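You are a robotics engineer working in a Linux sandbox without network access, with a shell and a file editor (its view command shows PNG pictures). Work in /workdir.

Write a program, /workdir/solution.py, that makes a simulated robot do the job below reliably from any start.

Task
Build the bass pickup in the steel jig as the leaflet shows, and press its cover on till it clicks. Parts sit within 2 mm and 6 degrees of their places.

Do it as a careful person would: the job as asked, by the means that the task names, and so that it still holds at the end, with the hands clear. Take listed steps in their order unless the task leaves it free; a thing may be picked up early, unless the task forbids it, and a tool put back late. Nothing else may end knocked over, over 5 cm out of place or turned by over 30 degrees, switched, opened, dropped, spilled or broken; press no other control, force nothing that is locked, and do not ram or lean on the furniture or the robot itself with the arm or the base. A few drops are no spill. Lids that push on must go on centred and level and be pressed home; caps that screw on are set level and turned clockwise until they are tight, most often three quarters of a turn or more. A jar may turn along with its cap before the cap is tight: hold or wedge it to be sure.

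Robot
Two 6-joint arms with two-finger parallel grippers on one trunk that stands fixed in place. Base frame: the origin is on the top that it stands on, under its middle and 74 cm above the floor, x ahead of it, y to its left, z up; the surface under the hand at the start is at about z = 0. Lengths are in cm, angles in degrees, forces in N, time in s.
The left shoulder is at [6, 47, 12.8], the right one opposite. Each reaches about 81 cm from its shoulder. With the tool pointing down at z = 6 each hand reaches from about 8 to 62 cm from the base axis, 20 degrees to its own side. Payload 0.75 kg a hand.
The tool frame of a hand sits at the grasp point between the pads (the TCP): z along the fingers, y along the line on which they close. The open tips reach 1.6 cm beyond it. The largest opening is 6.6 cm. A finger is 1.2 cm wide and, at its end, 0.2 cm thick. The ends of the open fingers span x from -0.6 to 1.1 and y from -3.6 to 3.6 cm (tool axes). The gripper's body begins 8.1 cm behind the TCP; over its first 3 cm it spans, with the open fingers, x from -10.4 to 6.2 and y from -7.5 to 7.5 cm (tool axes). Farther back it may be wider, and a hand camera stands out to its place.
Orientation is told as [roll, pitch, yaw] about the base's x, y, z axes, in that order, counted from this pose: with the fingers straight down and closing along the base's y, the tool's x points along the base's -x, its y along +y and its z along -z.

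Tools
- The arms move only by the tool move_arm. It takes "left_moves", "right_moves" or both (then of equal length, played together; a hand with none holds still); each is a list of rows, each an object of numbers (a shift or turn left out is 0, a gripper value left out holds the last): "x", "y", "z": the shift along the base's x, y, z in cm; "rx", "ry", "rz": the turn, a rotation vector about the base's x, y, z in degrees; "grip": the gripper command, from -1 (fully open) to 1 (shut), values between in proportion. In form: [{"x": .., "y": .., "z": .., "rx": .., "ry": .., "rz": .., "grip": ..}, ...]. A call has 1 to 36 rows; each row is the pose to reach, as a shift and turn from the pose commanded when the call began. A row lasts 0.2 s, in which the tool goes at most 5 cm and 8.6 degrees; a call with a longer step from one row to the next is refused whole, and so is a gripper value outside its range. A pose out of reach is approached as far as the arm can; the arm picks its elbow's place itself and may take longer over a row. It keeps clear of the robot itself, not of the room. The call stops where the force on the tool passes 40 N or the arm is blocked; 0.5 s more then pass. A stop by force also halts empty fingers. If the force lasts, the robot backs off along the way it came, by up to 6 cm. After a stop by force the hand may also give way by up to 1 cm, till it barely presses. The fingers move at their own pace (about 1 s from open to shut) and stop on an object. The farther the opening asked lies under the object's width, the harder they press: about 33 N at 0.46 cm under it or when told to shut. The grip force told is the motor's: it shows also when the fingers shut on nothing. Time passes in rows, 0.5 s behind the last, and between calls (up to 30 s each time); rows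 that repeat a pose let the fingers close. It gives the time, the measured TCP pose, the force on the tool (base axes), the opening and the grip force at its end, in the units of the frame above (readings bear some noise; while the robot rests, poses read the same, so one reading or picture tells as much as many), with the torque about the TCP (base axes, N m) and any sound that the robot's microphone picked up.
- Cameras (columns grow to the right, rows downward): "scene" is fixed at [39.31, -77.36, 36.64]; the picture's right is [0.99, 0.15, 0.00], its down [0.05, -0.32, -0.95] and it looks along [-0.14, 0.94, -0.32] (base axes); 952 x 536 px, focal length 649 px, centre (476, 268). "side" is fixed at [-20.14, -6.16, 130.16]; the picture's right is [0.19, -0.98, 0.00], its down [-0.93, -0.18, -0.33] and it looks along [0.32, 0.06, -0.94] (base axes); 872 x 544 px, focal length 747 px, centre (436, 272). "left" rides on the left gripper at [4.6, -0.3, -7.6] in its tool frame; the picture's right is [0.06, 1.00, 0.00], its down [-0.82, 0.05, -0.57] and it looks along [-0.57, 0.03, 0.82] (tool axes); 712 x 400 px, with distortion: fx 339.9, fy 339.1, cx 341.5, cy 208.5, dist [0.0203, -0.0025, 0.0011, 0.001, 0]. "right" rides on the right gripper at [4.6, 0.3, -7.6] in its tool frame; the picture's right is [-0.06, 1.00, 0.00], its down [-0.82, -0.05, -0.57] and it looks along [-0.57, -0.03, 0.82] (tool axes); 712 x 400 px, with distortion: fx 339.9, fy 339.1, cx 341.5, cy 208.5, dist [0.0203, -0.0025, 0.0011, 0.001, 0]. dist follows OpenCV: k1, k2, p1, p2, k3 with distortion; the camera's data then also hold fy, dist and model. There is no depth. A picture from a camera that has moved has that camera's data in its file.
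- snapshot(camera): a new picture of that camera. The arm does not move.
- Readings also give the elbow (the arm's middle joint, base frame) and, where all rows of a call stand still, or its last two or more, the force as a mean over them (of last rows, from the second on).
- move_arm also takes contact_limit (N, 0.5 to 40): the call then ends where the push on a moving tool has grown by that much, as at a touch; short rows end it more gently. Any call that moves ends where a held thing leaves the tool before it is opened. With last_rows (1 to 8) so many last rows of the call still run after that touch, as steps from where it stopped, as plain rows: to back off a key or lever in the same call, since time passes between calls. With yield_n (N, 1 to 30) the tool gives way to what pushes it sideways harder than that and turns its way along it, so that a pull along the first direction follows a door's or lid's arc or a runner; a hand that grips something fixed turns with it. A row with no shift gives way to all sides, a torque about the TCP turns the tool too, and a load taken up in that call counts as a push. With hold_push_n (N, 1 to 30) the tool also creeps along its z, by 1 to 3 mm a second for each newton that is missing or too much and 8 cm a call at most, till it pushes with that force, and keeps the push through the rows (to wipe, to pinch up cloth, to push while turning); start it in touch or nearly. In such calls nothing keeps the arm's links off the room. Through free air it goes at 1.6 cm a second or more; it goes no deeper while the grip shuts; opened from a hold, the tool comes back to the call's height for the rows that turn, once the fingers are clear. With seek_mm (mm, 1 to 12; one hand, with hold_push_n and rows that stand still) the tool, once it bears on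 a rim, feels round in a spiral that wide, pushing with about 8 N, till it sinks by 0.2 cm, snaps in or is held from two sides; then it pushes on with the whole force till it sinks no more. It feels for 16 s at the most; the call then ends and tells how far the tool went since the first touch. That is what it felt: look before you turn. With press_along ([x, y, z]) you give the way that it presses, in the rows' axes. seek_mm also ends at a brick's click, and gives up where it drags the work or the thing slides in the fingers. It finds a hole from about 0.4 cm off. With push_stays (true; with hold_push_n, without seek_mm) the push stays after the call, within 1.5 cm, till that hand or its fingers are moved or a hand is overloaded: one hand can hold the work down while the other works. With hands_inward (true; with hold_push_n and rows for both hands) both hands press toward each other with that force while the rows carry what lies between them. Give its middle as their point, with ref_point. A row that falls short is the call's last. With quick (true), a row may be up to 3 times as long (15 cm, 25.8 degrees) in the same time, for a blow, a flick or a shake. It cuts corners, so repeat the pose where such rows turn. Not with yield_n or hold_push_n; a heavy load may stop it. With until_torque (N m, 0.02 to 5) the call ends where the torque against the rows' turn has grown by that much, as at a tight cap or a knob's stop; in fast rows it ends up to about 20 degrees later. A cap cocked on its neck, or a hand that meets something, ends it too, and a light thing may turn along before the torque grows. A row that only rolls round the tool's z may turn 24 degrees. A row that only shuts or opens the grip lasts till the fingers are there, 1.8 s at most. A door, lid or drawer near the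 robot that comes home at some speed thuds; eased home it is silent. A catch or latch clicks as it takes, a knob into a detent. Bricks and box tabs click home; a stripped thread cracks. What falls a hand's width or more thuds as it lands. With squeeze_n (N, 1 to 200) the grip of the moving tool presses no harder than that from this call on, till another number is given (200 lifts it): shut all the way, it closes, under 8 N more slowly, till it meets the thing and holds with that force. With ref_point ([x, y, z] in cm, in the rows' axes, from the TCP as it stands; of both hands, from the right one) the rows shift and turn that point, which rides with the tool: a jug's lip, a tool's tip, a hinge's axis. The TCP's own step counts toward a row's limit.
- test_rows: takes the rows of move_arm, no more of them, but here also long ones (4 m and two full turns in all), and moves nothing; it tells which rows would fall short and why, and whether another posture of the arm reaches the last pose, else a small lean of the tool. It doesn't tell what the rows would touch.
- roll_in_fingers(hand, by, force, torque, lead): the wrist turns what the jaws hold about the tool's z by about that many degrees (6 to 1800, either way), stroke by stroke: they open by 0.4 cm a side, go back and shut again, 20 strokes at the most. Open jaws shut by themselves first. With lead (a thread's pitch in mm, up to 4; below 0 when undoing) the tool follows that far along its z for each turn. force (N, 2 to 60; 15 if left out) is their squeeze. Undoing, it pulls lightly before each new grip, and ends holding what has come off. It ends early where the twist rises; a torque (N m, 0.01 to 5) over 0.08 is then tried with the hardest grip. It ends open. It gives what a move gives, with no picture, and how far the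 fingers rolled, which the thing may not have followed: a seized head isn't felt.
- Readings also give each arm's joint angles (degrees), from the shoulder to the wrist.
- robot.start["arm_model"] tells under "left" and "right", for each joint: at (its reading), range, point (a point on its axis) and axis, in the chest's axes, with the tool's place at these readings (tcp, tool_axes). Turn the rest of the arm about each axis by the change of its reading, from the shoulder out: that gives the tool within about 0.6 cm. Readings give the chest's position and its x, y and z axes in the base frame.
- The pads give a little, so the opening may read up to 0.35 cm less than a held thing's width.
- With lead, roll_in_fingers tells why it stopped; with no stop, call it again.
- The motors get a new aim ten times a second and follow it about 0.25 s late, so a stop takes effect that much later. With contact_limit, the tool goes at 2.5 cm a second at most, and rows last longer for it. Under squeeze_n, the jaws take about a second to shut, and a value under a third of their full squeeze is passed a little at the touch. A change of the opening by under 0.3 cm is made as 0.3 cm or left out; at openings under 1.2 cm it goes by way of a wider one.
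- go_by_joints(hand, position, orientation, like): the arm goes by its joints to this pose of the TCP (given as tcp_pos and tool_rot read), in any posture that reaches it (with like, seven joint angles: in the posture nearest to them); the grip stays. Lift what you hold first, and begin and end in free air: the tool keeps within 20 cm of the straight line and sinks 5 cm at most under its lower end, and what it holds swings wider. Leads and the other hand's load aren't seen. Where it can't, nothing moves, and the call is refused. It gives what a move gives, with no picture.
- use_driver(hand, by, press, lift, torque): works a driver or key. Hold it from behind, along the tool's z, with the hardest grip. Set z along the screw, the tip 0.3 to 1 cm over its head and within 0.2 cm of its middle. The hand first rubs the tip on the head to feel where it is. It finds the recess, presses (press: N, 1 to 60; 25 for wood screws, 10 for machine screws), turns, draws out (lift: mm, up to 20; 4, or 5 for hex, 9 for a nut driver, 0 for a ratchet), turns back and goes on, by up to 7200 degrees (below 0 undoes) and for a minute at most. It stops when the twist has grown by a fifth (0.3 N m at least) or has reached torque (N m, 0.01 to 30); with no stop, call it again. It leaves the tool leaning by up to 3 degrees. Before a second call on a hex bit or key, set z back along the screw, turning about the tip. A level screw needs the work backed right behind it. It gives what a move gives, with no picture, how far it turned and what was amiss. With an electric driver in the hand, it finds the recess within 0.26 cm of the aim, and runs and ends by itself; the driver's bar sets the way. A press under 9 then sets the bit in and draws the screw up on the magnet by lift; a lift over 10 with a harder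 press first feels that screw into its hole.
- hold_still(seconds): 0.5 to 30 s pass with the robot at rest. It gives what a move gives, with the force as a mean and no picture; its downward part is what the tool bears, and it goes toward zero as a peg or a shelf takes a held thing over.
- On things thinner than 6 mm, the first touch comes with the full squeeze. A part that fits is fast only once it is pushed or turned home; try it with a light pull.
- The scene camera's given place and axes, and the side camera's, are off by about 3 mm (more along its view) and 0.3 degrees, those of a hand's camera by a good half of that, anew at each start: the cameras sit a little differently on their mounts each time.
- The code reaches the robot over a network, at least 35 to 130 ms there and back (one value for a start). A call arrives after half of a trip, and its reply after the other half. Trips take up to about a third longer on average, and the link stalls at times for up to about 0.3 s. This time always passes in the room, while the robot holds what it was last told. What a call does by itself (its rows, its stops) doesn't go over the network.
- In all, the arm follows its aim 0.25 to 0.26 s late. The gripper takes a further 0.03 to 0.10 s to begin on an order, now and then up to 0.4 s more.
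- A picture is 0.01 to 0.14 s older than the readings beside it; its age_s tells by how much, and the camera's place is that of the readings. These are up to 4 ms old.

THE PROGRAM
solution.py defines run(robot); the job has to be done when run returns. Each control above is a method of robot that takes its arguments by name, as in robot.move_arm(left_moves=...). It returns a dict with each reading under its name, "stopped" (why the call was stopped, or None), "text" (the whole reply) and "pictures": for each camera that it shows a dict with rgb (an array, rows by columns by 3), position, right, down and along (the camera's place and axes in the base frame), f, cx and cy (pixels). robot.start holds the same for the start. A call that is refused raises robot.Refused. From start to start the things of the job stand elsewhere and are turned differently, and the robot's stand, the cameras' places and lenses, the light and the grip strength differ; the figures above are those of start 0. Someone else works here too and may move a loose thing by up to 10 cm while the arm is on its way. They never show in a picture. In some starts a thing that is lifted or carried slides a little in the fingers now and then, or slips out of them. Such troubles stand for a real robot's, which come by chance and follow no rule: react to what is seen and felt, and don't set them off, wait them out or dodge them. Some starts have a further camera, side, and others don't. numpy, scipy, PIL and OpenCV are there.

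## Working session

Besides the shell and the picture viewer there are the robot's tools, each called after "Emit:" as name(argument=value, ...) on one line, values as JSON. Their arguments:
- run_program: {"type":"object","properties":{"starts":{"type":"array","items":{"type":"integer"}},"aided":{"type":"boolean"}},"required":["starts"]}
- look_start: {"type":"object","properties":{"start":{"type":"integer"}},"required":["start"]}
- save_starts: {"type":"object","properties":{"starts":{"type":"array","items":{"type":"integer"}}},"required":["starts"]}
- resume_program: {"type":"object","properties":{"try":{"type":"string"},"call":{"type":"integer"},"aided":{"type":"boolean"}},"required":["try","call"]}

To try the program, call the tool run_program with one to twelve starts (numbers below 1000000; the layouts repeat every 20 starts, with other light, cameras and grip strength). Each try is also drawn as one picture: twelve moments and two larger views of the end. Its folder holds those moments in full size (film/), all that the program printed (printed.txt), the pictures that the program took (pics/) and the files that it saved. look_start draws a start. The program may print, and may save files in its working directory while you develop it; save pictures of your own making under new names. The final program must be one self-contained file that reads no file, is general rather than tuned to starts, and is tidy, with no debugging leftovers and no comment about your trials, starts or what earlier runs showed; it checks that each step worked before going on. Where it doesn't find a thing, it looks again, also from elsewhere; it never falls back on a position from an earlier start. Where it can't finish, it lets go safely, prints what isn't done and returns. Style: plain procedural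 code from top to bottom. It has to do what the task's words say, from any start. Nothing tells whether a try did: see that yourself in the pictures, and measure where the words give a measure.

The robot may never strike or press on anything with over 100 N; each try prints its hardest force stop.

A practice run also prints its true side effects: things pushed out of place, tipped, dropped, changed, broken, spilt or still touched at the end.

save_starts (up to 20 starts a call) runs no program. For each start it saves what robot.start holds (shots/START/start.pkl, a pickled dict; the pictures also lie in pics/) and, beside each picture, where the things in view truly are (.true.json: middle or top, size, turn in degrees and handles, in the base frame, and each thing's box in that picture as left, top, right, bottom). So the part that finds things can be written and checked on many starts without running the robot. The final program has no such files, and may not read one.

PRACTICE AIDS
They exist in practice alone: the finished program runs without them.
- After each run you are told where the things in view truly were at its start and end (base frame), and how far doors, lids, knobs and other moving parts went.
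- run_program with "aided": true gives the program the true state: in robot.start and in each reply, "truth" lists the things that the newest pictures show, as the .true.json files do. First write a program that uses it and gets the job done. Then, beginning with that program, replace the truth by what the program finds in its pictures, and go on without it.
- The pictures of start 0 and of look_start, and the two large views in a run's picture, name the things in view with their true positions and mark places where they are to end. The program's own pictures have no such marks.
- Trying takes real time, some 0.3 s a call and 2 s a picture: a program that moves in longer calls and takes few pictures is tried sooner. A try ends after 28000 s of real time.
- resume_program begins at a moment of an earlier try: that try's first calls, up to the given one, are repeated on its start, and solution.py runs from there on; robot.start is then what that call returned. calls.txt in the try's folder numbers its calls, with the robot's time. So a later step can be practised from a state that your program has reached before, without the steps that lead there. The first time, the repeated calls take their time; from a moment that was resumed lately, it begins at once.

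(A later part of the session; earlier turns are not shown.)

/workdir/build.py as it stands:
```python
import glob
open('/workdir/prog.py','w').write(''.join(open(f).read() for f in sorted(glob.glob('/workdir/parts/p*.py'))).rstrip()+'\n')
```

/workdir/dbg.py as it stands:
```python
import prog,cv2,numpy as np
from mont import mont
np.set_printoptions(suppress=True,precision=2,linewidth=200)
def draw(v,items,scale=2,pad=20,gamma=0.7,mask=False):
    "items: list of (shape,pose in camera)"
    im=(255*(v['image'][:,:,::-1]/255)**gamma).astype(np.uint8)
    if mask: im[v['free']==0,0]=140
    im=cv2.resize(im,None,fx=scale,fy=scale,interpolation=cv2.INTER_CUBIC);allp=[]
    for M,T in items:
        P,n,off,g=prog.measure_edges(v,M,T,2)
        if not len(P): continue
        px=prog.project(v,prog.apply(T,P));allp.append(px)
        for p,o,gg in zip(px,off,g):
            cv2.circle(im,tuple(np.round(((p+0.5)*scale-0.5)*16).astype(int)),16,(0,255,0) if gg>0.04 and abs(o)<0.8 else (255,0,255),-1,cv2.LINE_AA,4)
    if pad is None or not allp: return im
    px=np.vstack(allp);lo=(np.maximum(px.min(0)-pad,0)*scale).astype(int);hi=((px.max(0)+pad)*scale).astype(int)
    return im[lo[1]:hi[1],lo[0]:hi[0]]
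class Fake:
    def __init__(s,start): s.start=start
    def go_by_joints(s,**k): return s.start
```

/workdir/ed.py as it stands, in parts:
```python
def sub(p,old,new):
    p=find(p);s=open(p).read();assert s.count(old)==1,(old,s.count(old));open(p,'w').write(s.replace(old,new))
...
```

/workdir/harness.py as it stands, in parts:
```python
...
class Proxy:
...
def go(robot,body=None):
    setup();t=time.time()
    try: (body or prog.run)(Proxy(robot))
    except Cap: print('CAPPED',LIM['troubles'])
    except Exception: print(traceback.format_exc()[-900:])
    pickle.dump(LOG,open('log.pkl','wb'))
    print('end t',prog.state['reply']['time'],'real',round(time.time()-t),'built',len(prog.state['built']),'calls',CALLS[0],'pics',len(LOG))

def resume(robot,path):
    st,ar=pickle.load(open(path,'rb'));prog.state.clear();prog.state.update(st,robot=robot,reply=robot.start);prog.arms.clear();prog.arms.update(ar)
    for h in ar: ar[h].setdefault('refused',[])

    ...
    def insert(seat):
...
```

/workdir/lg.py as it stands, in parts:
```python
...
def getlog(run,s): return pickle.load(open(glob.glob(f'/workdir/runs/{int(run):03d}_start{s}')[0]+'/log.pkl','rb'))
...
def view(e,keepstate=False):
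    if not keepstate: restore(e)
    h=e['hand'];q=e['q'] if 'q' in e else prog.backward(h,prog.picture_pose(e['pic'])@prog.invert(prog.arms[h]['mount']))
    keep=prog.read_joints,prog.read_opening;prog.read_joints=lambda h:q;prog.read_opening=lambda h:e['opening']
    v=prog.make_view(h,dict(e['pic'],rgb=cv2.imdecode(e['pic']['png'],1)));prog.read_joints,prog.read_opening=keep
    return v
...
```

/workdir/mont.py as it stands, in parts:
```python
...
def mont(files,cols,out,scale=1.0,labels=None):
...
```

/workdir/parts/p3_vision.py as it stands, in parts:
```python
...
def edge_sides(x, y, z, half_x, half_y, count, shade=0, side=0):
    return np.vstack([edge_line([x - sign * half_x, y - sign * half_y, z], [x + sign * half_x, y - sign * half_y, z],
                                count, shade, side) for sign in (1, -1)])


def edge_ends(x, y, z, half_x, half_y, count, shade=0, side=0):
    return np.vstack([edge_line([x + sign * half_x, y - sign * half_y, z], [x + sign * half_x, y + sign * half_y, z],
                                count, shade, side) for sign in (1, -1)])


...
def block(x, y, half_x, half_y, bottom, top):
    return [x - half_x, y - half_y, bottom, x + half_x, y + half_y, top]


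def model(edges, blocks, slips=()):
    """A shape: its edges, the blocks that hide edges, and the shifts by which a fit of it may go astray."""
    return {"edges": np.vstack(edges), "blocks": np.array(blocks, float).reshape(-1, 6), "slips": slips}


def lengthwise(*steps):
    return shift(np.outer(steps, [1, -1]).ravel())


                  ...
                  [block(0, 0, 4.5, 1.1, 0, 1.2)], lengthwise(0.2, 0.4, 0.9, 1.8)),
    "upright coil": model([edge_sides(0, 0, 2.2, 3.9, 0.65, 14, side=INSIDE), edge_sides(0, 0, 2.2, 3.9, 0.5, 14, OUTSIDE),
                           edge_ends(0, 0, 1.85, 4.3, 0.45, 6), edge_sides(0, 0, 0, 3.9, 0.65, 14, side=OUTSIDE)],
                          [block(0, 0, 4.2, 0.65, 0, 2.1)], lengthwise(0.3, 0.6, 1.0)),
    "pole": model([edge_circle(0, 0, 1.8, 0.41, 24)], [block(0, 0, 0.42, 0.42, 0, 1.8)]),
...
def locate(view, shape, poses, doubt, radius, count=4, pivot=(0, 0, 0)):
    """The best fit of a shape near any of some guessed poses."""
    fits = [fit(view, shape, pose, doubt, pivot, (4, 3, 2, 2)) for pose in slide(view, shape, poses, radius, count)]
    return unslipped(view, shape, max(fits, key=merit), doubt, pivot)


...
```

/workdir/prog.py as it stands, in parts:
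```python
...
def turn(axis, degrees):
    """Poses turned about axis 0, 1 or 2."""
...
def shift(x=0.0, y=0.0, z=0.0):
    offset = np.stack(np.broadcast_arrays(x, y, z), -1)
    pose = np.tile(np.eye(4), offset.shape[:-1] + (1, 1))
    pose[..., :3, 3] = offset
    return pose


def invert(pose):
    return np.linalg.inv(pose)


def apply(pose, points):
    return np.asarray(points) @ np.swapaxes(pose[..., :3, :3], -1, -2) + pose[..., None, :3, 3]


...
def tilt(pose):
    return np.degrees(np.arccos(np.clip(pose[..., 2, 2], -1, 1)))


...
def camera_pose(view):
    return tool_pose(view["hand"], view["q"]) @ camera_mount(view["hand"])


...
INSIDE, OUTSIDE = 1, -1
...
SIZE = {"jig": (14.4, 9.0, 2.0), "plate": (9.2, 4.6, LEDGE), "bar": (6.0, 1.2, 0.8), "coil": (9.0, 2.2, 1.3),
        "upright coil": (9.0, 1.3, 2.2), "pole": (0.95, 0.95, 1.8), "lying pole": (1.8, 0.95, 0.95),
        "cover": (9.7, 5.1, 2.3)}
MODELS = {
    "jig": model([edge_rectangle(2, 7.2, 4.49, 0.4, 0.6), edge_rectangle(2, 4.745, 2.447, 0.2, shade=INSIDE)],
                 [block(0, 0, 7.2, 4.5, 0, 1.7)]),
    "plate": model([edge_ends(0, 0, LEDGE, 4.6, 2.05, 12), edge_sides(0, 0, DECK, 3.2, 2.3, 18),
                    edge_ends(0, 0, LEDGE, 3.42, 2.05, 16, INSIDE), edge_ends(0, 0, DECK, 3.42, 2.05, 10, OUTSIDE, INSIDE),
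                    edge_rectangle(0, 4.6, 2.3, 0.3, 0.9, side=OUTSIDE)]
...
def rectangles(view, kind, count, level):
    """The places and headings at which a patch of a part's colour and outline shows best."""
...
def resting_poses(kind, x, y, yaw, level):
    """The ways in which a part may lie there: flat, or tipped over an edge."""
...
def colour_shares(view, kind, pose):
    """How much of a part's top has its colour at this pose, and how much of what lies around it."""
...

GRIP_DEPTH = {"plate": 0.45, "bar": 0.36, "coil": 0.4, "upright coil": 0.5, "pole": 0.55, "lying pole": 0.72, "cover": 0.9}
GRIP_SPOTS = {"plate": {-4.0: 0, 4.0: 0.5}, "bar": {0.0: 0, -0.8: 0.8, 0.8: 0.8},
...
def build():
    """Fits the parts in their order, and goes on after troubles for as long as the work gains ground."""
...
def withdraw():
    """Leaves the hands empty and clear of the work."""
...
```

```bash
cd /workdir; sed -n 301,600p parts/p7*; cat harness.py dev_wrapper.py t59.py
```

```text
# ---------------------------------------------------------------- building

# The heights over its seat at which a part has to pass something closely.
RIMS = {"plate": [0.25], "bar": [0.38], "coil": [0.75], "pole": [1.4], "cover": [2.2, 0.9]}
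STEPS = [(kind, number) for kind in ("plate", "bar", "coil", "pole", "cover") for number in range(NEEDED[kind])]


def see_pole_top(view):
    """The fit of the held pole's top, and how far that has moved between the fingers."""
    hand, _, grasp = state["held"]
    expected, view = invert(grasp @ camera_mount(hand)), dict(view, free=np.ones_like(view["free"]))
    match = max((fit(view, POLE_TOP, expected @ step, [0.04, 0.02, 0.01, 0.002, 0.002, 0.002], (0, 0, 1.8), (2, 2))
                 for step in shift(np.arange(-0.48, 0.49, 0.06))), key=merit)
    return match, (invert(expected) @ match["pose"])[0, 3]


def see_held(view, leeway):
    """Measures anew how the held part sits in the fingers. A pole whose top moved beyond the leeway has pivoted."""
    hand, kind, grasp = state["held"]
    pinch, mount = apply(grasp, [PINCH])[0], camera_mount(hand)
    expected = invert(grasp @ mount)
    if kind == "pole":
        match, moved = see_pole_top(view)
        if abs(moved) > leeway:
            pitches = np.degrees(np.arcsin(np.clip(moved / (1.8 - pinch[2]), -0.6, 0.6))) * np.array([0.7, 1, 1.35])
            slid = fit(view, HELD_POLE, match["pose"], [0.04, 0.02, 0.04, 0.005, 0.01, 0.005], pinch)
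            pivoted = max((fit(view, HELD_POLE, pose, [0.03, 0.02, 0.04, 0.005, 0.08, 0.005], pinch)
                           for pose in turned_about(expected, pinch, 1, pitches)), key=merit)
            match = slid if merit(slid) > 1.15 * merit(pivoted) else pivoted
    else:
        match = track(view, MODELS[kind], turned_about(expected, pinch, 1, (0, -7, 7, -14, 14)),
                      [0.25, 0.05, 0.15, 0.05, 0.06, 0.03], 20, pinch)
    if match["share"] < 0.45:
        raise Trouble("the %s cannot be made out in the fingers" % kind)
    state["held"] = hand, kind, invert(mount @ match["pose"])


def take_aim(seat, leeway=None):
    """Looks at the held part and its seat. Returns the seat's pose and the part's miss, sideways and upward.

    A pole is measured anew only if a leeway is given. Otherwise its miss is endless if it has moved in the fingers.
    """
    hand, kind, _ = state["held"]
    view = look(hand)
    if not holds(hand, kind):
        raise Trouble("the %s slipped out of the fingers" % kind)
    if kind != "pole" or leeway:
        see_held(view, leeway)
    part = invert(state["held"][2] @ camera_mount(hand))
    aim = see_work(view, kind, seat, part) @ seat
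    miss = to_twist(invert(aim) @ part)
    sideways = np.hypot(*miss[:2]) + abs(miss[5]) * max(SIZE[kind][0] - 1, 0) / 2
    if kind == "pole" and not leeway and abs(see_pole_top(view)[1]) > 0.08:
        sideways = np.inf
    return camera_pose(view) @ aim, sideways, miss[2]


def release_height(seat):
    """How far over its seat the held part is when the opening fingers just have room."""
    _, kind, grasp = state["held"]
    lifts = np.arange(0, 1.1, 0.04)
    free = room_around(shift(z=lifts) @ work_pose() @ seat @ grasp, SIZE[kind][1] + GAP_TO_LET_GO) > 0.1
    if not free.any() or lifts[np.argmax(free)] > RIMS[kind][-1] + 0.15:
        raise Trouble("the %s is held so that the fingers have no room" % kind)
    return lifts[np.argmax(free)]


def first_stop(seat):
    """The tool's pose for a first look: over the seat or, for a pole, with the jig's bright steel behind it."""
    hand, kind, grasp = state["held"]
    part = shift(z=RIMS[kind][0] + 1.2) @ seat
    if kind == "pole":
        middle, eye = part[:3, 3] + [0, 0, 0.9], (part @ grasp @ camera_mount(hand))[:3, 3]
        behind = eye + (middle - eye) * (eye[2] - 2) / (eye[2] - middle[2])
        aside = shift(y=np.sign(seat[1, 3]) * 3.5 - behind[1]) @ part
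        if reachable(joints_for(hand, work_pose() @ aside @ grasp)):
            part = aside
    return work_pose() @ part @ grasp


def line_up(seat, rim, leeway):
    """Brings the held part to hover over a rim, by what the camera shows. Returns the seat's pose if that works."""
    hand, kind, _ = state["held"]
    aim, sideways, height = take_aim(seat, leeway)
    for step in range(3):
        grasp = state["held"][2]
        hover = shift(z=rim + 0.45) @ aim @ grasp
        if sideways > 0.5:
            glide(hand, shift(z=0.6) @ hover)
        if sideways > 0.5 or height > rim + 0.65:
            dip(hand, hover, 0.3 * (rim == RIMS[kind][0]))
        else:
            settle(hand, hover, invert(grasp)[:3, 3], 0.06, 0.22)
        aim, sideways, height = take_aim(seat)
        if sideways < 0.13 + 0.03 * step:
            return aim
        if sideways == np.inf:
            break
    glide(hand, shift(z=0.5) @ tool_now(hand))
    return None


def lower(seat, aim, rim, depth):
    """Lowers the held part to a height over its seat. Returns the seat's pose unless it catches on the rim."""
    hand, kind, grasp = state["held"]
    dip(hand, shift(z=depth) @ aim @ grasp)
    tries, play = (2, 0.14) if kind == "pole" else (4, 0.35)
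    for step in range(tries + 1):
        aim, sideways, height = take_aim(seat)
        grasp = state["held"][2]
        inside = height < min(rim - 0.27, depth + 0.4) and sideways < 0.22
        would_drop = depth > rim - 0.45 and height < rim + 0.1 and sideways < 0.08 + 0.015 * min(step, 2)
        if inside or would_drop:
            return aim
        if step == tries or sideways > play:
            break
        if kind != "pole" and sideways > 0.08:
            settle(hand, shift(z=height) @ aim @ grasp, invert(grasp)[:3, 3], 0.04, 1, 1)
        if height > depth + 0.2 and (kind == "pole" or sideways < 0.08 or height > rim + 0.1):
            glide(hand, shift(z=depth - height) @ tool_now(hand), pace=0.3, learn=0)
    glide(hand, shift(z=max(rim + 1.0 - height, 0.3)) @ tool_now(hand), pace=0.6)
    return None


def pass_rim(seat, rim):
    """Lowers the held part past a rim, and a pole on down its hole. Lifts it and aims anew where it catches."""
    hand, kind, _ = state["held"]
    for attempt in range(5):
        if attempt and kind == "pole":
            glide(hand, first_stop(seat))
        aim = line_up(seat, rim, 0.05 if attempt else 0.2)
        lift = release_height(seat)
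        if aim is not None:
            aim = lower(seat, aim, rim, max(lift, rim - 0.55))
        if aim is not None and kind == "pole" and lift < rim - 0.7:
            aim = lower(seat, aim, rim, lift)
        if aim is not None:
            return
    raise Trouble("the %s does not go into its seat" % kind)


def insert(seat):
    """Carries the held part to its seat, lowers it in and lets go."""
    hand, kind, grasp = state["held"]
    seat = seat @ plan_placing(hand, kind, grasp, work_pose() @ seat)[1]
    travel(hand, first_stop(seat), load=outline(kind, invert(grasp)))
    for rim in RIMS[kind]:
        pass_rim(seat, rim)
    let_go(GAP_TO_LET_GO)


def inspect(kind, number):
    """Checks the part that was just let go. In doubt, the jig is looked over from several sides."""
    hand, seat = state["working"], seat_of(kind, number)
    set_opening(hand, WIDEST)
    view = look(hand)
    error = (np.eye(4) if holds_pole(view, seat) else None) if kind == "pole" else see_seated(view, kind, seat)
    if error is not None and sits_well(kind, error):
        note_built(kind, number, error)
    if (kind, number) not in state["built"] or (kind == "pole" and not missing(kind)):
        look_over_jig(kind)
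    if (kind, number) not in state["built"]:
        raise Trouble("the %s does not sit in its seat" % kind)


def free_hand():
    """After some trouble: puts down what is still held, or looks for what was lost."""
    if "held" in state:
        hand, kind, _ = state["held"]
        if holds(hand, kind):
            put_down()
        else:
            place = tool_now(hand)[:3, 3]
            let_go(GAP_TO_TAKE)
            look_for_lost(part_of(kind), place)


def steps_left():
    return [step for step in STEPS if step not in state["built"]]


def fit_part(kind, number):
    """Takes a loose part of this kind and puts it in its seat, or first where it is better to take.

    Returns whether there was such a part.
    """
    seat = work_pose() @ seat_of(kind, number)
    thing = choose(kind, seat)
    if thing is None:
        return False
    pick_up(thing, seat)
    ways = ways_to_hold(kind, seat)
    if thing["kind"] == "lying pole":
        stand_up()
    elif thing["kind"] == "upright coil":
        tip_over()
    elif plan_placing(*state["held"], seat)[0] > min(placing for _, placing in ways.values()) + DETOUR + 1:
        hand, spot, pitch = min(ways, key=lambda way: sum(ways[way]))
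        put_down((hand, grasp_pose(kind, 0, spot, pitch, 0)))
    else:
        insert(seat_of(kind, number))
        inspect(kind, number)
    return True


def look_again(kind, attempt):
    """Starts afresh on the parts of a kind: first on the jig, then all over the table."""
    state["things"] = [thing for thing in state["things"] if kind not in thing["kind"]]
    look_over_jig(kind)
    if missing(kind) and not loose(kind):
        search(kind, attempt)


def build():
    """Fits the parts in their order, and goes on after troubles for as long as the work gains ground."""
    most, rounds, searches = 0, 0, 0
    while rounds < 14:
        try:
            free_hand()
            if not steps_left():
                return
            kind, number = steps_left()[0]
            if not fit_part(kind, number):
                searches += 1
                if searches > 3:
                    return
                look_again(kind, searches)
        except Trouble as trouble:
            print(trouble)
        rounds += 1
        if len(state["built"]) > most:
            most, rounds, searches = len(state["built"]), 0, 0


def press_cover():
    """Presses on the middle of the cover with the shut fingertips. Returns whether it clicked."""
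    seat = work_pose() @ seat_of("cover", 0)
    spin, pitch = grid([0, 180, 90, 270], [0, -8, 8, -16, 16, -24, 24])
    presses = shift(z=SIZE["cover"][2]) @ turn(2, spin) @ turn(1, pitch) @ TOOL_DOWN @ shift(*-PINCH)
    tools = seat @ presses
    cost = (pitch / 12) ** 2 + 0.5 * (spin % 180 > 0) + crowding_cost(room_around(shift(z=1) @ tools, 0))
    costs = {hand: cost + posture_cost(hand, tools) + 0.4 * (hand != state["working"]) for hand in SIDE}
    hand = min(costs, key=lambda hand: costs[hand].min())
    best = costs[hand].argmin()
    take_turn(hand)
    for force in (22, 26, 30):
        travel(hand, shift(z=3) @ tools[best], WIDEST)
        view = look(hand)
        cover = track(view, MODELS["cover"], [invert(camera_pose(view)) @ seat], [0.3, 0.3, 0.3, 0.03, 0.03, 0.03], 20)
        set_opening(hand, 0)
        glide(hand, shift(z=0.1) @ camera_pose(view) @ cover["pose"] @ presses[best], pace=0.6)
        state["reply"] = state["robot"].move_arm(**{hand + "_moves": [{"z": 0}] * 20}, hold_push_n=force)
        sound = str(state["reply"].get("heard"))
        back_off(hand)
        if "snap" in sound or "click" in sound:
            return True
    return False


def withdraw():
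    """Leaves the hands empty and clear of the work."""
    for _ in range(4):
        try:
            free_hand()
            park(state["working"])
            return
        except Trouble as trouble:
            print(trouble)


def run(robot):
    wake(robot)
    try:
        survey()
        build()
        if not steps_left() and press_cover():
            state["clicked"] = True
    except Trouble as trouble:
        print(trouble)
    withdraw()
    if state.get("clicked"):
        print("The pickup is built and its cover has clicked home.")
    else:
        print("Not done:", *("%s %d," % (kind, number + 1) for kind, number in steps_left()), "pressing the cover home.")
"dev only: logs what prog does"
import sys,time,pickle,copy,traceback,builtins;sys.path.insert(0,'/workdir')
import numpy as np,prog,cv2
cv2.setNumThreads(1)
class Cap(BaseException): pass
LIM={'t0':time.time(),'troubles':0,'max':14,'real':2700}
np.set_printoptions(suppress=True,precision=2,linewidth=200)
LOG=[];CALLS=[0];LINES=[];TRUTH=[[]]
NAME={'plate':'base plate','bar':'ferrite bar','coil':'wound coil','upright coil':'wound coil','pole':'pole piece','lying pole':'pole piece','cover':'pickup cover'}
def say(*a):
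    l='%4.0f #%d v%d '%(prog.state['reply']['time'],CALLS[0],len(LOG)-1)+' '.join(str(x) for x in a)
    open('log.txt','a').write(l+'\n')
def snap_state(): return copy.deepcopy(({k:v for k,v in prog.state.items() if k not in('robot','reply')},prog.arms))
def wrap(name,after=None,before=None):
    if not hasattr(prog,name): return
    f=getattr(prog,name)
    def g(*a,**k):
        if before: before(*a,**k)
        try: r=f(*a,**k)
        except prog.Trouble as e:
            if not getattr(e,'said',0): say('TROUBLE in',name,e);e.said=1;LIM['troubles']+=name!='plan_grasp'
            raise
        if after: after(r,*a,**k)
        return r
    setattr(prog,name,g)
class Proxy:
    def __init__(s,r): s.r=r;s.start=r.start;s.Refused=r.Refused
    def __getattr__(s,n):
        f=getattr(s.r,n)
        def g(**k):
            if LIM['troubles']>LIM['max'] or time.time()-LIM['t0']>LIM['real']: raise Cap()
            CALLS[0]+=1;r=f(**k)
            if n=='snapshot':
                h=k['camera'];p=dict(r['pictures'][h]);import cv2
                p['png']=cv2.imencode('.png',p.pop('rgb'),[cv2.IMWRITE_PNG_COMPRESSION,1])[1];TRUTH[0]=r.get('truth') or []
                LOG.append(dict(hand=h,pic=p,q=prog.read_joints(h) if h in prog.SIDE else 0,opening=prog.read_opening(h) if h in prog.SIDE else 0,state=snap_state(),fits=[],truth=r.get('truth'),call=CALLS[0],by=sys._getframe(2).f_code.co_name))
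            elif 'hold_push_n' in k: say('PUSH',k['hold_push_n'],r.get('heard'),r['stopped'],r['left_force'],r['right_force'])
            elif n=='move_arm' and ('short' in r['text'] or 'reach' in r['text']): say('SHORT',[l for l in r['text'].split('\n') if 'short' in l or 'reach' in l],[prog.read_joints(h).round(0) for h in prog.SIDE if h+'_moves' in k],[prog.read_pose(h)[:3,3] for h in prog.SIDE if h+'_moves' in k])
            elif r.get('stopped') or r.get('heard'):
                say('REPLY',n,r.get('stopped'),r.get('heard'))
            return r
        return g
def tw(T):
    t=prog.to_twist(T);return 'mm %s deg %s'%(np.round(t[:3]*10,1),np.round(np.degrees(t[3:]),1))
def tr(kind,pose):
    T=TRUTH[0]['things'] if isinstance(TRUTH[0],dict) else TRUTH[0]
    m=prog.apply(pose,[[0,0,0.9 if kind=='plate' else prog.SIZE[kind][2]/2]])[0]
    T=[t for t in T if t.get('name')==NAME[kind]]
    if not T: return ''
    t=min(T,key=lambda t:np.linalg.norm(m-t['centre']));return '| est-true %s tilt %.0f/%s'%(np.round(m-t['centre'],1),prog.tilt(pose),t.get('tilt'))
def setup():
    best={};P=prog;S=prog.state
    def mer(r,m): best.setdefault('l',[]).append((r,m['share'],m['count']))
    wrap('merit',mer)
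    def b():
        m=max(best.get('l',[(0,0,0)]));return 'sh %.2f/%d'%m[1:]
    def clr(*a,**k): best.clear()
    def keep(tag,shape,pose): LOG[-1]['fits'].append((tag,shape,pose))
    N={}
    def work(r,v,*a): keep('work',P.work_model(['jig']+S['built']),r);N['work']='work %s off %s %s'%(np.round((P.invert(P.work_pose())@P.camera_pose(v)@r)[:3,3]*10,1),np.round(S['offset'][:2,3]*10,1),b())
    wrap('see_work',work,clr)
    def h0(v,*a): clr();N['g']=S['held'][2]
    def held(r,v,*a):
        h,k,g=S['held'];keep('held',P.HELD_POLE if k=='pole' else P.MODELS[k],P.invert(g@P.camera_mount(h)))
        say('   held',tw(N['g']@P.invert(g)),b(),'pinch',P.apply(g,[P.PINCH])[0],'w',v['opening'])
    wrap('see_held',held,h0)
    wrap('take_aim',lambda r,*a:say('  aim side %.2f h %.2f'%r[1:],N.pop('top',''),N['work'],tr(S['held'][1],P.tool_now(S['held'][0])@P.invert(S['held'][2])),'F',S['reply'][S['held'][0]+'_force']))
    wrap('see_again',lambda r,v,t:(keep('again',t['kind'],P.invert(P.camera_pose(v))@t['pose']),say('  again %.2f'%r,t['kind'],P.middle_of(t),b(),tr(t['kind'],t['pose']))),clr)
    wrap('settle',lambda r,*a,**k:say('   settle mm',np.round(r[:3]*10,1),np.round(np.degrees(r[3:]),1)))
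    wrap('pick_up',lambda r,t,*a:say(' picked',S['held'][0],'w',P.read_opening(S['held'][0]),'pinch',P.apply(S['held'][2],[P.PINCH])[0],'axis',S['held'][2][:3,2],'q',P.read_joints(S['held'][0]).round(0)))
    wrap('release_height',lambda r,*a:say('   lift %.2f'%r))
    wrap('clear_place',lambda r,h,k,*a:say(' place',k,r[:2,3],round(P.heading(r))))
    wrap('see_seated',lambda r,v,k,s:(r is not None and keep('insp',k,LOG[-1]['fits'][-1][2]@s@r),say(' seated',k,None if r is None else tw(r),b(),tr(k,P.work_pose()@s@(np.eye(4) if r is None else r)))))
    wrap('holds_pole',lambda r,v,s:say(' hole',s[:2,3],r))
    wrap('see_astray',lambda r,v,k,s:(r is not None and [LOG[-len(v)+i].__setitem__('fits',[('astray',k,P.invert(P.camera_pose(w))@P.work_pose()@r)]) for i,w in enumerate(v)],say(' astray',k,None if r is None else tw(r),b(),'' if r is None else tr(k,P.work_pose()@r))),clr)
    wrap('lower',lambda r,*a:say('  lowered',r is not None,'%.2f'%a[-1]));wrap('see_pole_top',lambda r,v:N.update(top='top %.2f %.2f'%(r[0]['share'],r[1])))
    def check(k='press',n=0):
        say('PART',k,n);pickle.dump(snap_state(),open('ck_%d.pkl'%CALLS[0],'wb'))
    wrap('fit_part',None,check);wrap('press_cover',lambda r:say('clicked',r),check)
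    def things(): return ' '.join('%s%s%.2f'%(t['kind'][:2],np.round(P.middle_of(t),1),t['merit']) for t in S['things'])
    wrap('survey',lambda r:say('survey jig',S['jig'],'leaflet',np.round(S['leaflet'],1),[(p[:2,3],round(P.heading(p)),h) for p,h in S['boards']],[len(P.arms[h]['jig sightings']) for h in P.SIDE],things()))
    wrap('look_about',lambda r,p:say(' looked about',p,things()))
    wrap('look_over_jig',lambda r,k:say(' over jig',k,[(P.middle_of(t),round(P.heading(t['pose'])),round(t['merit'],2),tr(k,t['pose'])) for t in S['things'] if 'astray' in t],[n for kk,n in S['built'] if kk==k]))
    wrap('search',lambda r,*a:say(' searched',a,things()))
    for n in ('insert','glide','travel','send','plan_grasp','approach','inspect','put_down'): wrap(n)
def go(robot,body=None):
    setup();t=time.time()
    try: (body or prog.run)(Proxy(robot))
    except Cap: print('CAPPED',LIM['troubles'])
    except Exception: print(traceback.format_exc()[-900:])
    pickle.dump(LOG,open('log.pkl','wb'))
    print('end t',prog.state['reply']['time'],'real',round(time.time()-t),'built',len(prog.state['built']),'calls',CALLS[0],'pics',len(LOG))

def resume(robot,path):
    st,ar=pickle.load(open(path,'rb'));prog.state.clear();prog.state.update(st,robot=robot,reply=robot.start);prog.arms.clear();prog.arms.update(ar)
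    for h in ar: ar[h].setdefault('refused',[])

def inject(kinds,seed,once=True):
    "drops each part of these kinds once on the way to its seat"
    P=prog;S=P.state;real=P.insert;done=set();rng=np.random.default_rng(seed)
    def insert(seat):
        hand,kind,grasp=S['held'];key=(kind,len(S['built']))
        if key in done or not (kind in kinds or key in kinds): return real(seat)
        done.add(key)
        s=seat@P.plan_placing(hand,kind,grasp,P.work_pose()@seat)[1]
        goal=P.first_stop(s);start=P.tool_now(hand);d=(start-goal)[:3,3]*[1,1,0];L=np.linalg.norm(d)
        back=rng.uniform(0,1)**1.3*(3 if kind=='pole' else 8);share=min(back/L,0.9)
        q=P.joints_for(hand,goal)*(1-share)+P.joints_for(hand,start)*share
        load=P.outline(kind,P.invert(grasp))
        at=P.raised(P.tool_pose(hand,q)[None],np.vstack(P.gripper_points(P.read_opening(hand))+(load,)))[0]
        P.travel(hand,at,load=load);P.set_opening(hand,min(P.SIZE[kind][1]+1.0,6.6));P.set_opening(hand,0)
        say('INJECTED',kind,'back %.1f'%back)
        if P.holds(hand,kind): return real(seat)
        raise P.Trouble('dropped the '+kind)
    P.insert=insert
import sys;sys.path.insert(0,'/workdir')
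import harness
def run(robot): harness.go(robot)
from lg import *
P=prog;S=P.state
ims=[]
for s,ks in ((0,(75,76)),(7,(86,87,88))):
    L=getlog(43,s)
    for k in ks:
        v=view(L[k]);it=[]
        for lv in ((0,) if s==0 else (1,2.5)):
            print(s,k,P.rectangles(v,'upright coil',2,lv))
            for m in P.spot_parts(v,'upright coil',lv):
                w=P.camera_pose(v)@m['pose'];print(s,k,lv,P.apply(w,[[0,0,1.1]]),'tilt %.0f'%P.tilt(w),'%.2f/%d'%(m['share'],m['count']));it.append((P.MODELS['upright coil'],m['pose']))
        if it: ims.append(draw(v,it[:1],4))
        else: ims.append(cv2.resize(P.colours(v)['copper'].astype(np.uint8)[...,None].repeat(3,2)*255,None,fx=.7,fy=.7))
    if s==7:
        vs=[P.screened(view(L[k]),'coil',P.seat_of('coil',1)) for k in ks];r=P.see_astray(vs,'upright coil',[]);print(None if r is None else (P.apply(P.work_pose()@r,[[0,0,1.1]]),P.tilt(r)),S['jig'])
mont(ims,3,'tmp/v.png',1,range(9))
```

```bash
cd /workdir; cat lg.py; cat > t60.py <<'E'
from lg import *
P=prog;S=P.state
L=getlog(43,0)
ims=[]
for k in (75,76,77,78):
    if k>=len(L): break
    v=view(L[k]);kind='upright coil';level=0
    to_camera=P.invert(P.camera_pose(v))
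    for x,y,yaw in P.rectangles(v,kind,2,0):
        poses=[to_camera@p for p in P.resting_poses(kind,x,y,yaw,level)]
        radius=int(np.clip(550/poses[0][2,3],14,44))
        m=P.locate(v,P.MODELS[kind],poses,[1,1,0.8,.25,.25,0.2],radius,6,(0,0,P.SIZE[kind][2]))
        print(k,x,y,yaw,m['share'],m['count'],len(P.MODELS[kind]['edges']),P.colour_shares(v,kind,m['pose']),P.apply(P.camera_pose(v)@m['pose'],[[0,0,1.1]]),P.tilt(P.camera_pose(v)@m['pose']))
        ims.append(draw(v,[(P.MODELS[kind],m['pose'])],4))
print([t for t in (L[76]['truth']['things'] if isinstance(L[76]['truth'],dict) else L[76]['truth']) if 'coil' in t['name']])
mont(ims,2,'tmp/v.png',1,range(9))
E
python3 build.py; python3 t60.py
```

```text
import sys;sys.path.insert(0,'/workdir')
import pickle,glob,cv2,numpy as np,prog
from dbg import *
def getlog(run,s): return pickle.load(open(glob.glob(f'/workdir/runs/{int(run):03d}_start{s}')[0]+'/log.pkl','rb'))
def restore(e):
    import copy
    st,ar=copy.deepcopy(e['state']);prog.state.clear();prog.state.update(st);prog.arms.clear();prog.arms.update(ar)
    for h in ar: ar[h].setdefault('refused',[])
def view(e,keepstate=False):
    if not keepstate: restore(e)
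    h=e['hand'];q=e['q'] if 'q' in e else prog.backward(h,prog.picture_pose(e['pic'])@prog.invert(prog.arms[h]['mount']))
    keep=prog.read_joints,prog.read_opening;prog.read_joints=lambda h:q;prog.read_opening=lambda h:e['opening']
    v=prog.make_view(h,dict(e['pic'],rgb=cv2.imdecode(e['pic']['png'],1)));prog.read_joints,prog.read_opening=keep
    return v
def shp(s): return prog.MODELS[s] if isinstance(s,str) else s
if __name__=='__main__':
    # lg.py RUN START SCALE[:x0:y0:x1:y1] k...
    L=getlog(sys.argv[1],sys.argv[2]);ks=[int(k) for k in sys.argv[4:]];a=sys.argv[3].split(':');sc=float(a[0])
    x0,y0,x1,y1=[int(int(v)*sc) for v in (a[1:] or (0,0,712,400))]
    ims=[draw(view(L[k]),[(shp(f[1]),f[2]) for f in L[k]['fits']],scale=sc,pad=None)[y0:y1,x0:x1] for k in ks]
    mont(ims,max(1,int(1600/(x1-x0))),'/workdir/tmp/v.png',1,ks)
76 31.25 23.75 67.5 0.9516129032258065 62 96 [np.float64(0.6585365853658537), np.float64(0.0)] [[30.73 23.7   3.32]] 4.296118065949267
[{'name': 'wound coil', 'centre': [37.5, 13.8, 1.1], 'size': [9.0, 2.2, 1.3], 'yaw': 6.0, 'tilt': 21, 'foot_top_z': [0.0, 2.3]}, {'name': 'wound coil', 'centre': [31.3, 23.8, 2.0], 'size': [9.0, 2.2, 1.3], 'yaw': -113.0, 'tilt': 90, 'foot_top_z': [0.9, 3.1]}, {'name': 'coil board', 'centre': [32.0, 23.5, 0.8], 'size': [17.0, 25.0, 1.6], 'yaw': -90.0, 'tilt': 0, 'foot_top_z': [0.0, 1.6]}]
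```

View /workdir/tmp/v.png

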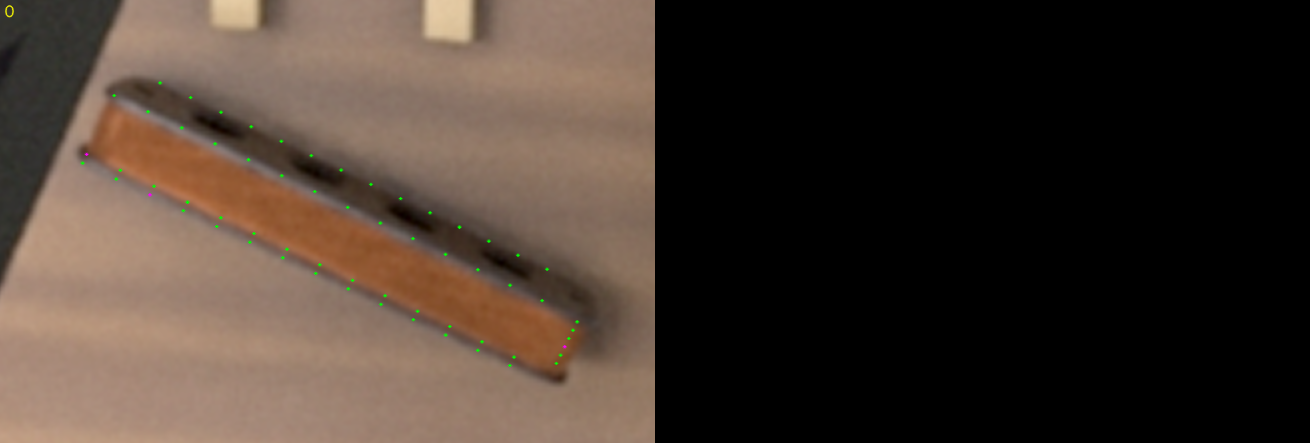

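```bash
cd /workdir; cat ed.py; python3 - <<'E'
from ed import *
sub(3,"""edge_ends(0, 0, 1.85, 4.3, 0.45, 6), edge_sides(0, 0, 0, 3.9, 0.65, 14, side=OUTSIDE)],
                          [block(0, 0, 4.2, 0.65, 0, 2.1)]""","""edge_ends(0, 0, 1.1, 4.42, 0.45, 10), edge_sides(0, 0, 0, 3.9, 0.65, 14, side=OUTSIDE)],
                          [block(0, 0, 3.7, 0.65, 0, 2.1)]""")
E
python3 build.py; python3 t60.py; python3 t59.py
```

```text
def sub(p,old,new):
    p=find(p);s=open(p).read();assert s.count(old)==1,(old,s.count(old));open(p,'w').write(s.replace(old,new))
def between(p,a,b,new):
    p=find(p);s=open(p).read();i=s.index(a);j=s.index(b,i) if b else len(s);open(p,'w').write(s[:i]+new+s[j:])
def find(n):
    import glob;return glob.glob(f'/workdir/parts/p{n}_*.py')[0]
76 31.25 23.75 67.5 0.9242424242424242 66 104 [np.float64(0.6511627906976745), np.float64(0.0)] [[30.79 23.69  3.09]] 3.8165792959407927
[{'name': 'wound coil', 'centre': [37.5, 13.8, 1.1], 'size': [9.0, 2.2, 1.3], 'yaw': 6.0, 'tilt': 21, 'foot_top_z': [0.0, 2.3]}, {'name': 'wound coil', 'centre': [31.3, 23.8, 2.0], 'size': [9.0, 2.2, 1.3], 'yaw': -113.0, 'tilt': 90, 'foot_top_z': [0.9, 3.1]}, {'name': 'coil board', 'centre': [32.0, 23.5, 0.8], 'size': [17.0, 25.0, 1.6], 'yaw': -90.0, 'tilt': 0, 'foot_top_z': [0.0, 1.6]}]
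0 75 []
0 76 [(np.float64(31.25), np.float64(23.75), np.float64(67.5))]
7 86 [(np.float64(33.0), np.float64(9.0), np.float64(90.0))]
7 86 1 [[32.92  9.02  2.73]] tilt 6 0.98/63
7 86 [(np.float64(32.25), np.float64(9.0), np.float64(90.0))]
7 86 2.5 [[32.53  8.99  3.63]] tilt 4 0.93/61
7 87 [(np.float64(33.0), np.float64(9.0), np.float64(90.0))]
7 87 1 [[32.83  9.06  2.85]] tilt 4 0.88/76
7 87 [(np.float64(32.5), np.float64(9.5), np.float64(90.0))]
7 87 2.5 [[32.18  9.15  4.54]] tilt 3 0.89/76
7 88 []
7 88 []
(array([[32.57,  9.02,  3.13]]), np.float64(6.199493600427975)) [29.44  8.   89.26]
```

```bash
cd /workdir; cat >> t60.py <<'E'
v=view(L[76]);T=P.invert(P.camera_pose(v))@P.shift(31.3,23.8,0.9)@P.turn(2,67)
print(P.camera_pose(v)[:3,3])
m=P.fit(v,P.MODELS[kind],T,[.5,.5,0.05,.05,.05,0.2]);print(m['share'],m['count'],P.apply(P.camera_pose(v)@m['pose'],[[0,0,1.1]]))
ims.append(draw(v,[(P.MODELS[kind],m['pose'])],4))
mont(ims,2,'tmp/v.png',1,range(9))
E
python3 t60.py
```

```text
76 31.25 23.75 67.5 0.9242424242424242 66 104 [np.float64(0.6511627906976745), np.float64(0.0)] [[30.79 23.69  3.09]] 3.8165792959407927
[{'name': 'wound coil', 'centre': [37.5, 13.8, 1.1], 'size': [9.0, 2.2, 1.3], 'yaw': 6.0, 'tilt': 21, 'foot_top_z': [0.0, 2.3]}, {'name': 'wound coil', 'centre': [31.3, 23.8, 2.0], 'size': [9.0, 2.2, 1.3], 'yaw': -113.0, 'tilt': 90, 'foot_top_z': [0.9, 3.1]}, {'name': 'coil board', 'centre': [32.0, 23.5, 0.8], 'size': [17.0, 25.0, 1.6], 'yaw': -90.0, 'tilt': 0, 'foot_top_z': [0.0, 1.6]}]
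[26.11 27.28 25.11]
0.75 76 [[31.1  23.69  2.01]]
```

View /workdir/tmp/v.png

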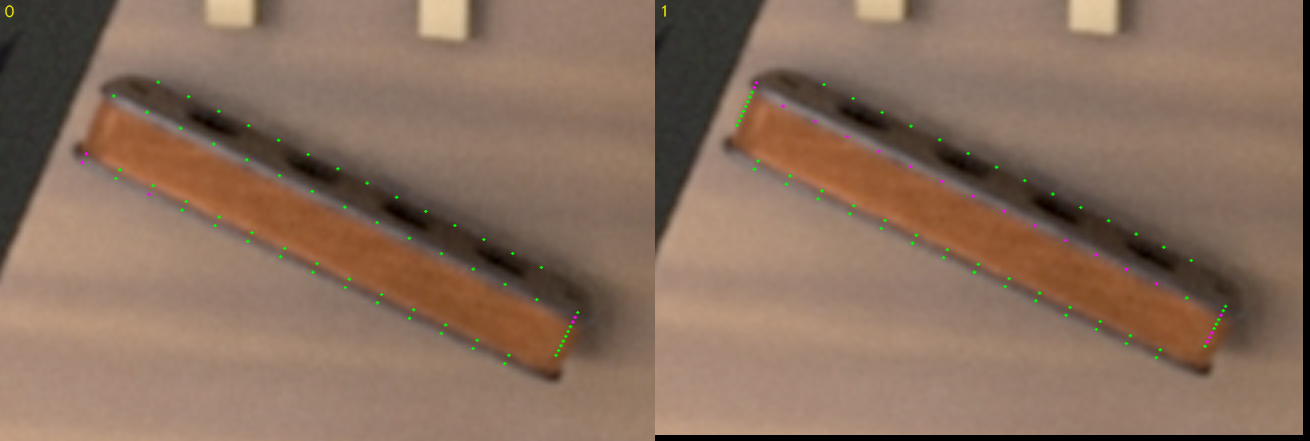

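```bash
cd /workdir; cat > t61.py <<'E'
from lg import *
P=prog;S=P.state
cases=[(0,76,P.shift(31.3,23.8,0.9)@P.turn(2,67)),(7,86,None),(7,87,None),(7,88,None)]
Ls={s:getlog(43,s) for s in (0,7)}
for w in (0.5,0.53,0.56,0.59):
  for zc in (2.2,2.1):
    M=P.model([P.edge_sides(0, 0, 2.2, 3.9, 0.65, 14, side=P.INSIDE), P.edge_sides(0, 0, zc, 3.9, w, 14, P.OUTSIDE),
                           P.edge_ends(0, 0, 1.1, 4.42, 0.45, 10), P.edge_sides(0, 0, 0, 3.9, 0.65, 14, side=P.OUTSIDE)],
                          [P.block(0, 0, 3.7, 0.65, 0, 2.1)], P.lengthwise(0.3, 0.6, 1.0))
    out=[]
    for s,k,T in cases:
        v=view(Ls[s][k])
        if T is None: T=P.shift(32.57,9.02,2.0)@P.turn(2,90)
        m=P.locate(v,M,[P.invert(P.camera_pose(v))@T],[.5,.5,0.8,.25,.25,0.2],10,2,(0,0,2.2))
        out.append('%.2f/%d z %.2f'%(m['share'],m['count'],P.apply(P.camera_pose(v)@m['pose'],[[0,0,1.1]])[0,2]))
    print(w,zc,out)
E
python3 t61.py
```

```text
0.5 2.2 ['0.94/66 z 3.32', '0.94/65 z 2.78', '0.86/76 z 3.22', '0.50/74 z 2.86']
0.5 2.1 ['0.94/66 z 3.28', '0.95/65 z 2.71', '0.82/76 z 3.20', '0.53/74 z 2.92']
0.53 2.2 ['0.88/76 z 2.62', '0.92/65 z 2.47', '0.88/76 z 3.39', '0.51/74 z 2.87']
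0.53 2.1 ['0.93/76 z 2.61', '0.97/65 z 2.04', '0.88/76 z 3.41', '0.55/74 z 2.96']
0.56 2.2 ['0.86/76 z 2.19', '0.82/62 z 2.46', '0.76/76 z 2.93', '0.53/74 z 2.90']
0.56 2.1 ['0.91/76 z 2.15', '0.97/66 z 1.54', '0.87/76 z 3.04', '0.53/74 z 2.96']
0.59 2.2 ['0.74/76 z 2.17', '0.74/64 z 2.43', '0.70/76 z 3.01', '0.52/74 z 2.92']
0.59 2.1 ['0.76/76 z 2.11', '0.77/65 z 2.31', '0.82/76 z 2.54', '0.52/74 z 3.00']
```

```bash
cd /workdir; python3 - <<'E'
from ed import *
sub(3,"edge_sides(0, 0, 2.2, 3.9, 0.5, 14, OUTSIDE)","edge_sides(0, 0, 2.1, 3.9, 0.55, 14, OUTSIDE)")
sub(3,"[block(0, 0, 3.7, 0.65, 0, 2.1)]","[block(0, 0, 3.7, 0.65, 0, 2.05)]")
sub(5,'"upright coil": 0.5,','"upright coil": 0.8,')
E
python3 build.py; python3 t60.py | head -3;  for s in 0 7; do grep -n "PART\|INJ\|TROUB\|searched" runs/043_start$s/log.txt | tail -12 | cut -c1-170; ls runs/043_start$s/ | tr '\n' ' '; done; grep -rn "resume" x_dip.py e*.py | head
```

```text
76 31.25 23.75 67.5 0.9331077307854828 76 104 [np.float64(0.9130434782608695), np.float64(0.0)] [[31.11 23.86  2.19]] 4.396188523340382
[{'name': 'wound coil', 'centre': [37.5, 13.8, 1.1], 'size': [9.0, 2.2, 1.3], 'yaw': 6.0, 'tilt': 21, 'foot_top_z': [0.0, 2.3]}, {'name': 'wound coil', 'centre': [31.3, 23.8, 2.0], 'size': [9.0, 2.2, 1.3], 'yaw': -113.0, 'tilt': 90, 'foot_top_z': [0.9, 3.1]}, {'name': 'coil board', 'centre': [32.0, 23.5, 0.8], 'size': [17.0, 25.0, 1.6], 'yaw': -90.0, 'tilt': 0, 'foot_top_z': [0.0, 1.6]}]
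[26.11 27.28 25.11]
67: 380 #182 v61 TROUBLE in insert dropped the bar
71: 406 #194 v66 PART bar 1
85: 445 #215 v72 PART coil 0
91: 467 #226 v74 TROUBLE in send the left arm was stopped: stopped in row 11 (left hand): the held thing left the tool; the commanded pose is now the measured one
93: 479 #233 v76 PART coil 0
107: 521 #255 v82 PART coil 1
110: 535 #262 v85 PART coil 1
111: 535 #262 v85 TROUBLE in plan_grasp neither hand can take the coil where it lies
114: 554 #268 v88 PART coil 1
115: 554 #268 v88 TROUBLE in plan_grasp neither hand can take the coil where it lies
118: 572 #274 v91 PART coil 1
119: 572 #274 v91 TROUBLE in plan_grasp neither hand can take the coil where it lies
calls.txt ck_100.pkl ck_125.pkl ck_148.pkl ck_171.pkl ck_194.pkl ck_215.pkl ck_233.pkl ck_255.pkl ck_262.pkl ck_268.pkl ck_274.pkl ck_75.pkl film film.png log.pkl log.txt pics printed.txt solution.py 77: 465 #231 v72 TROUBLE in insert dropped the coil
81: 490 #244 v77 PART coil 0
95: 527 #265 v83 PART coil 1
100: 553 #276 v85 INJECTED coil back 1.0
101: 553 #276 v85 TROUBLE in insert dropped the coil
105: 580 #289 v90 PART coil 1
108: 666 #338 v114  searched ('coil', 1) co[35.  -8.7  2.3]0.95 po[ 24.9 -11.    1.8]0.95 po[ 26.2 -19.8   1.8]0.95 po[ 14.2 -17.4   0.9]0.93 ly[ 17.9 -17.7   0.5]0.95 po
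109: 666 #338 v114 PART coil 1
112: 680 #345 v117 PART coil 1
113: 680 #345 v117 TROUBLE in plan_grasp neither hand can take the coil where it lies
116: 792 #408 v148  searched ('coil', 3) co[35.  -8.7  2.2]0.95 po[ 25.  -11.    1.8]0.95 po[ 26.2 -19.8   1.8]0.95 po[ 14.2 -17.4   0.9]0.94 ly[ 17.9 -17.7   0.5]0.95 po
117: 792 #408 v148 PART coil 1
calls.txt ck_100.pkl ck_127.pkl ck_151.pkl ck_177.pkl ck_200.pkl ck_220.pkl ck_244.pkl ck_265.pkl ck_289.pkl ck_338.pkl ck_345.pkl ck_408.pkl ck_75.pkl film film.png log.pkl log.txt pics printed.txt solution.py # notes (dev only)
```

```bash
cd /workdir; sed -n '231,235p' runs/043_start0/calls.txt | cut -c1-150; cat > solution.py <<'E'
import sys;sys.path.insert(0,'/workdir')
import harness,prog
def body(robot):
    harness.resume(robot,'/workdir/runs/043_start0/ck_255.pkl')
    prog.STEPS[:]=prog.STEPS[:6]
    prog.build();prog.withdraw()
def run(robot): harness.go(robot,body)
E
```

```text
231 476.9 s snapshot
232 479.4 s move_arm
233 479.6 s snapshot
234 485.2 s move_arm
235 488.2 s move_arm
```

Emit:
resume_program(try="043_start0", call=255, aided=true)

```text
start 0: the program ran to its end; ended at 600 s after 26 calls; force stops 0; side effects: none; picture: runs/044_start0/film.png
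truly, at the start (base frame, cm): base plate middle [40.8, 23.5, 1.8], turned -90.0 degrees; ferrite bar middle [22.2, 23.5, 2.0], turned -90.0 degrees; wound coil middle [37.5, 13.8, 1.2], turned 6.0 degrees; ferrite bar middle [26.8, 23.5, 2.0], turned -90.0 degrees; wound coil middle [22.9, 32.6, 1.5], turned -70.0 degrees; pole piece middle [40.9, -21.9, 1.8], turned 163.0 degrees; pole piece middle [17.4, -20.8, 0.9], turned 127.0 degrees; pole piece middle [16.8, -24.7, 0.9], turned 5.0 degrees; pole piece middle [18.6, -32.4, 0.9], turned 89.0 degrees; pole piece middle [42.5, -15.5, 1.8], turned -98.0 degrees; pole piece middle [35.4, -20.3, 1.8], turned 56.0 degrees; pole piece middle [34.4, -25.7, 1.8], turned -50.0 degrees; pole piece middle [34.0, -13.7, 1.8], turned -93.0 degrees; pickup cover middle [42.7, -8.5, 2.0], turned -91.0 degrees; pole board middle [32.8, -17.5, 0.7], turned -90.0 degrees; steel pickup jig middle [30.0, 3.0, 1.0], turned -90.0 degrees
truly, at the end (base frame, cm): base plate middle [30.0, 3.0, 2.6], turned -90.0 degrees; ferrite bar middle [31.2, 3.0, 2.4], turned -90.0 degrees; wound coil middle [28.8, 3.0, 3.5], turned 90.0 degrees; ferrite bar middle [28.9, 3.0, 2.4], turned -90.0 degrees; wound coil middle [31.3, 23.8, 2.0], turned -113.0 degrees; pole piece middle [40.9, -21.9, 1.8], turned 163.0 degrees; pole piece middle [17.4, -20.8, 0.9], turned 127.0 degrees; pole piece middle [16.8, -24.7, 0.9], turned 5.0 degrees; pole piece middle [18.6, -32.4, 0.9], turned 89.0 degrees; pole piece middle [42.5, -15.5, 1.8], turned -98.0 degrees; pole piece middle [35.4, -20.3, 1.8], turned 56.0 degrees; pole piece middle [34.4, -25.7, 1.8], turned -50.0 degrees; pole piece middle [34.0, -13.7, 1.8], turned -93.0 degrees; pickup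 cover middle [42.7, -8.5, 2.0], turned -91.0 degrees; coil board middle [32.0, 23.5, 0.8], turned -90.0 degrees; pole board middle [32.8, -17.5, 0.7], turned -90.0 degrees
neither hand can take the coil where it lies
neither hand can take the coil where it lies
neither hand can take the coil where it lies
neither hand can take the coil where it lies
end t 600.3 real 66 built 4 calls 26 pics 12
```

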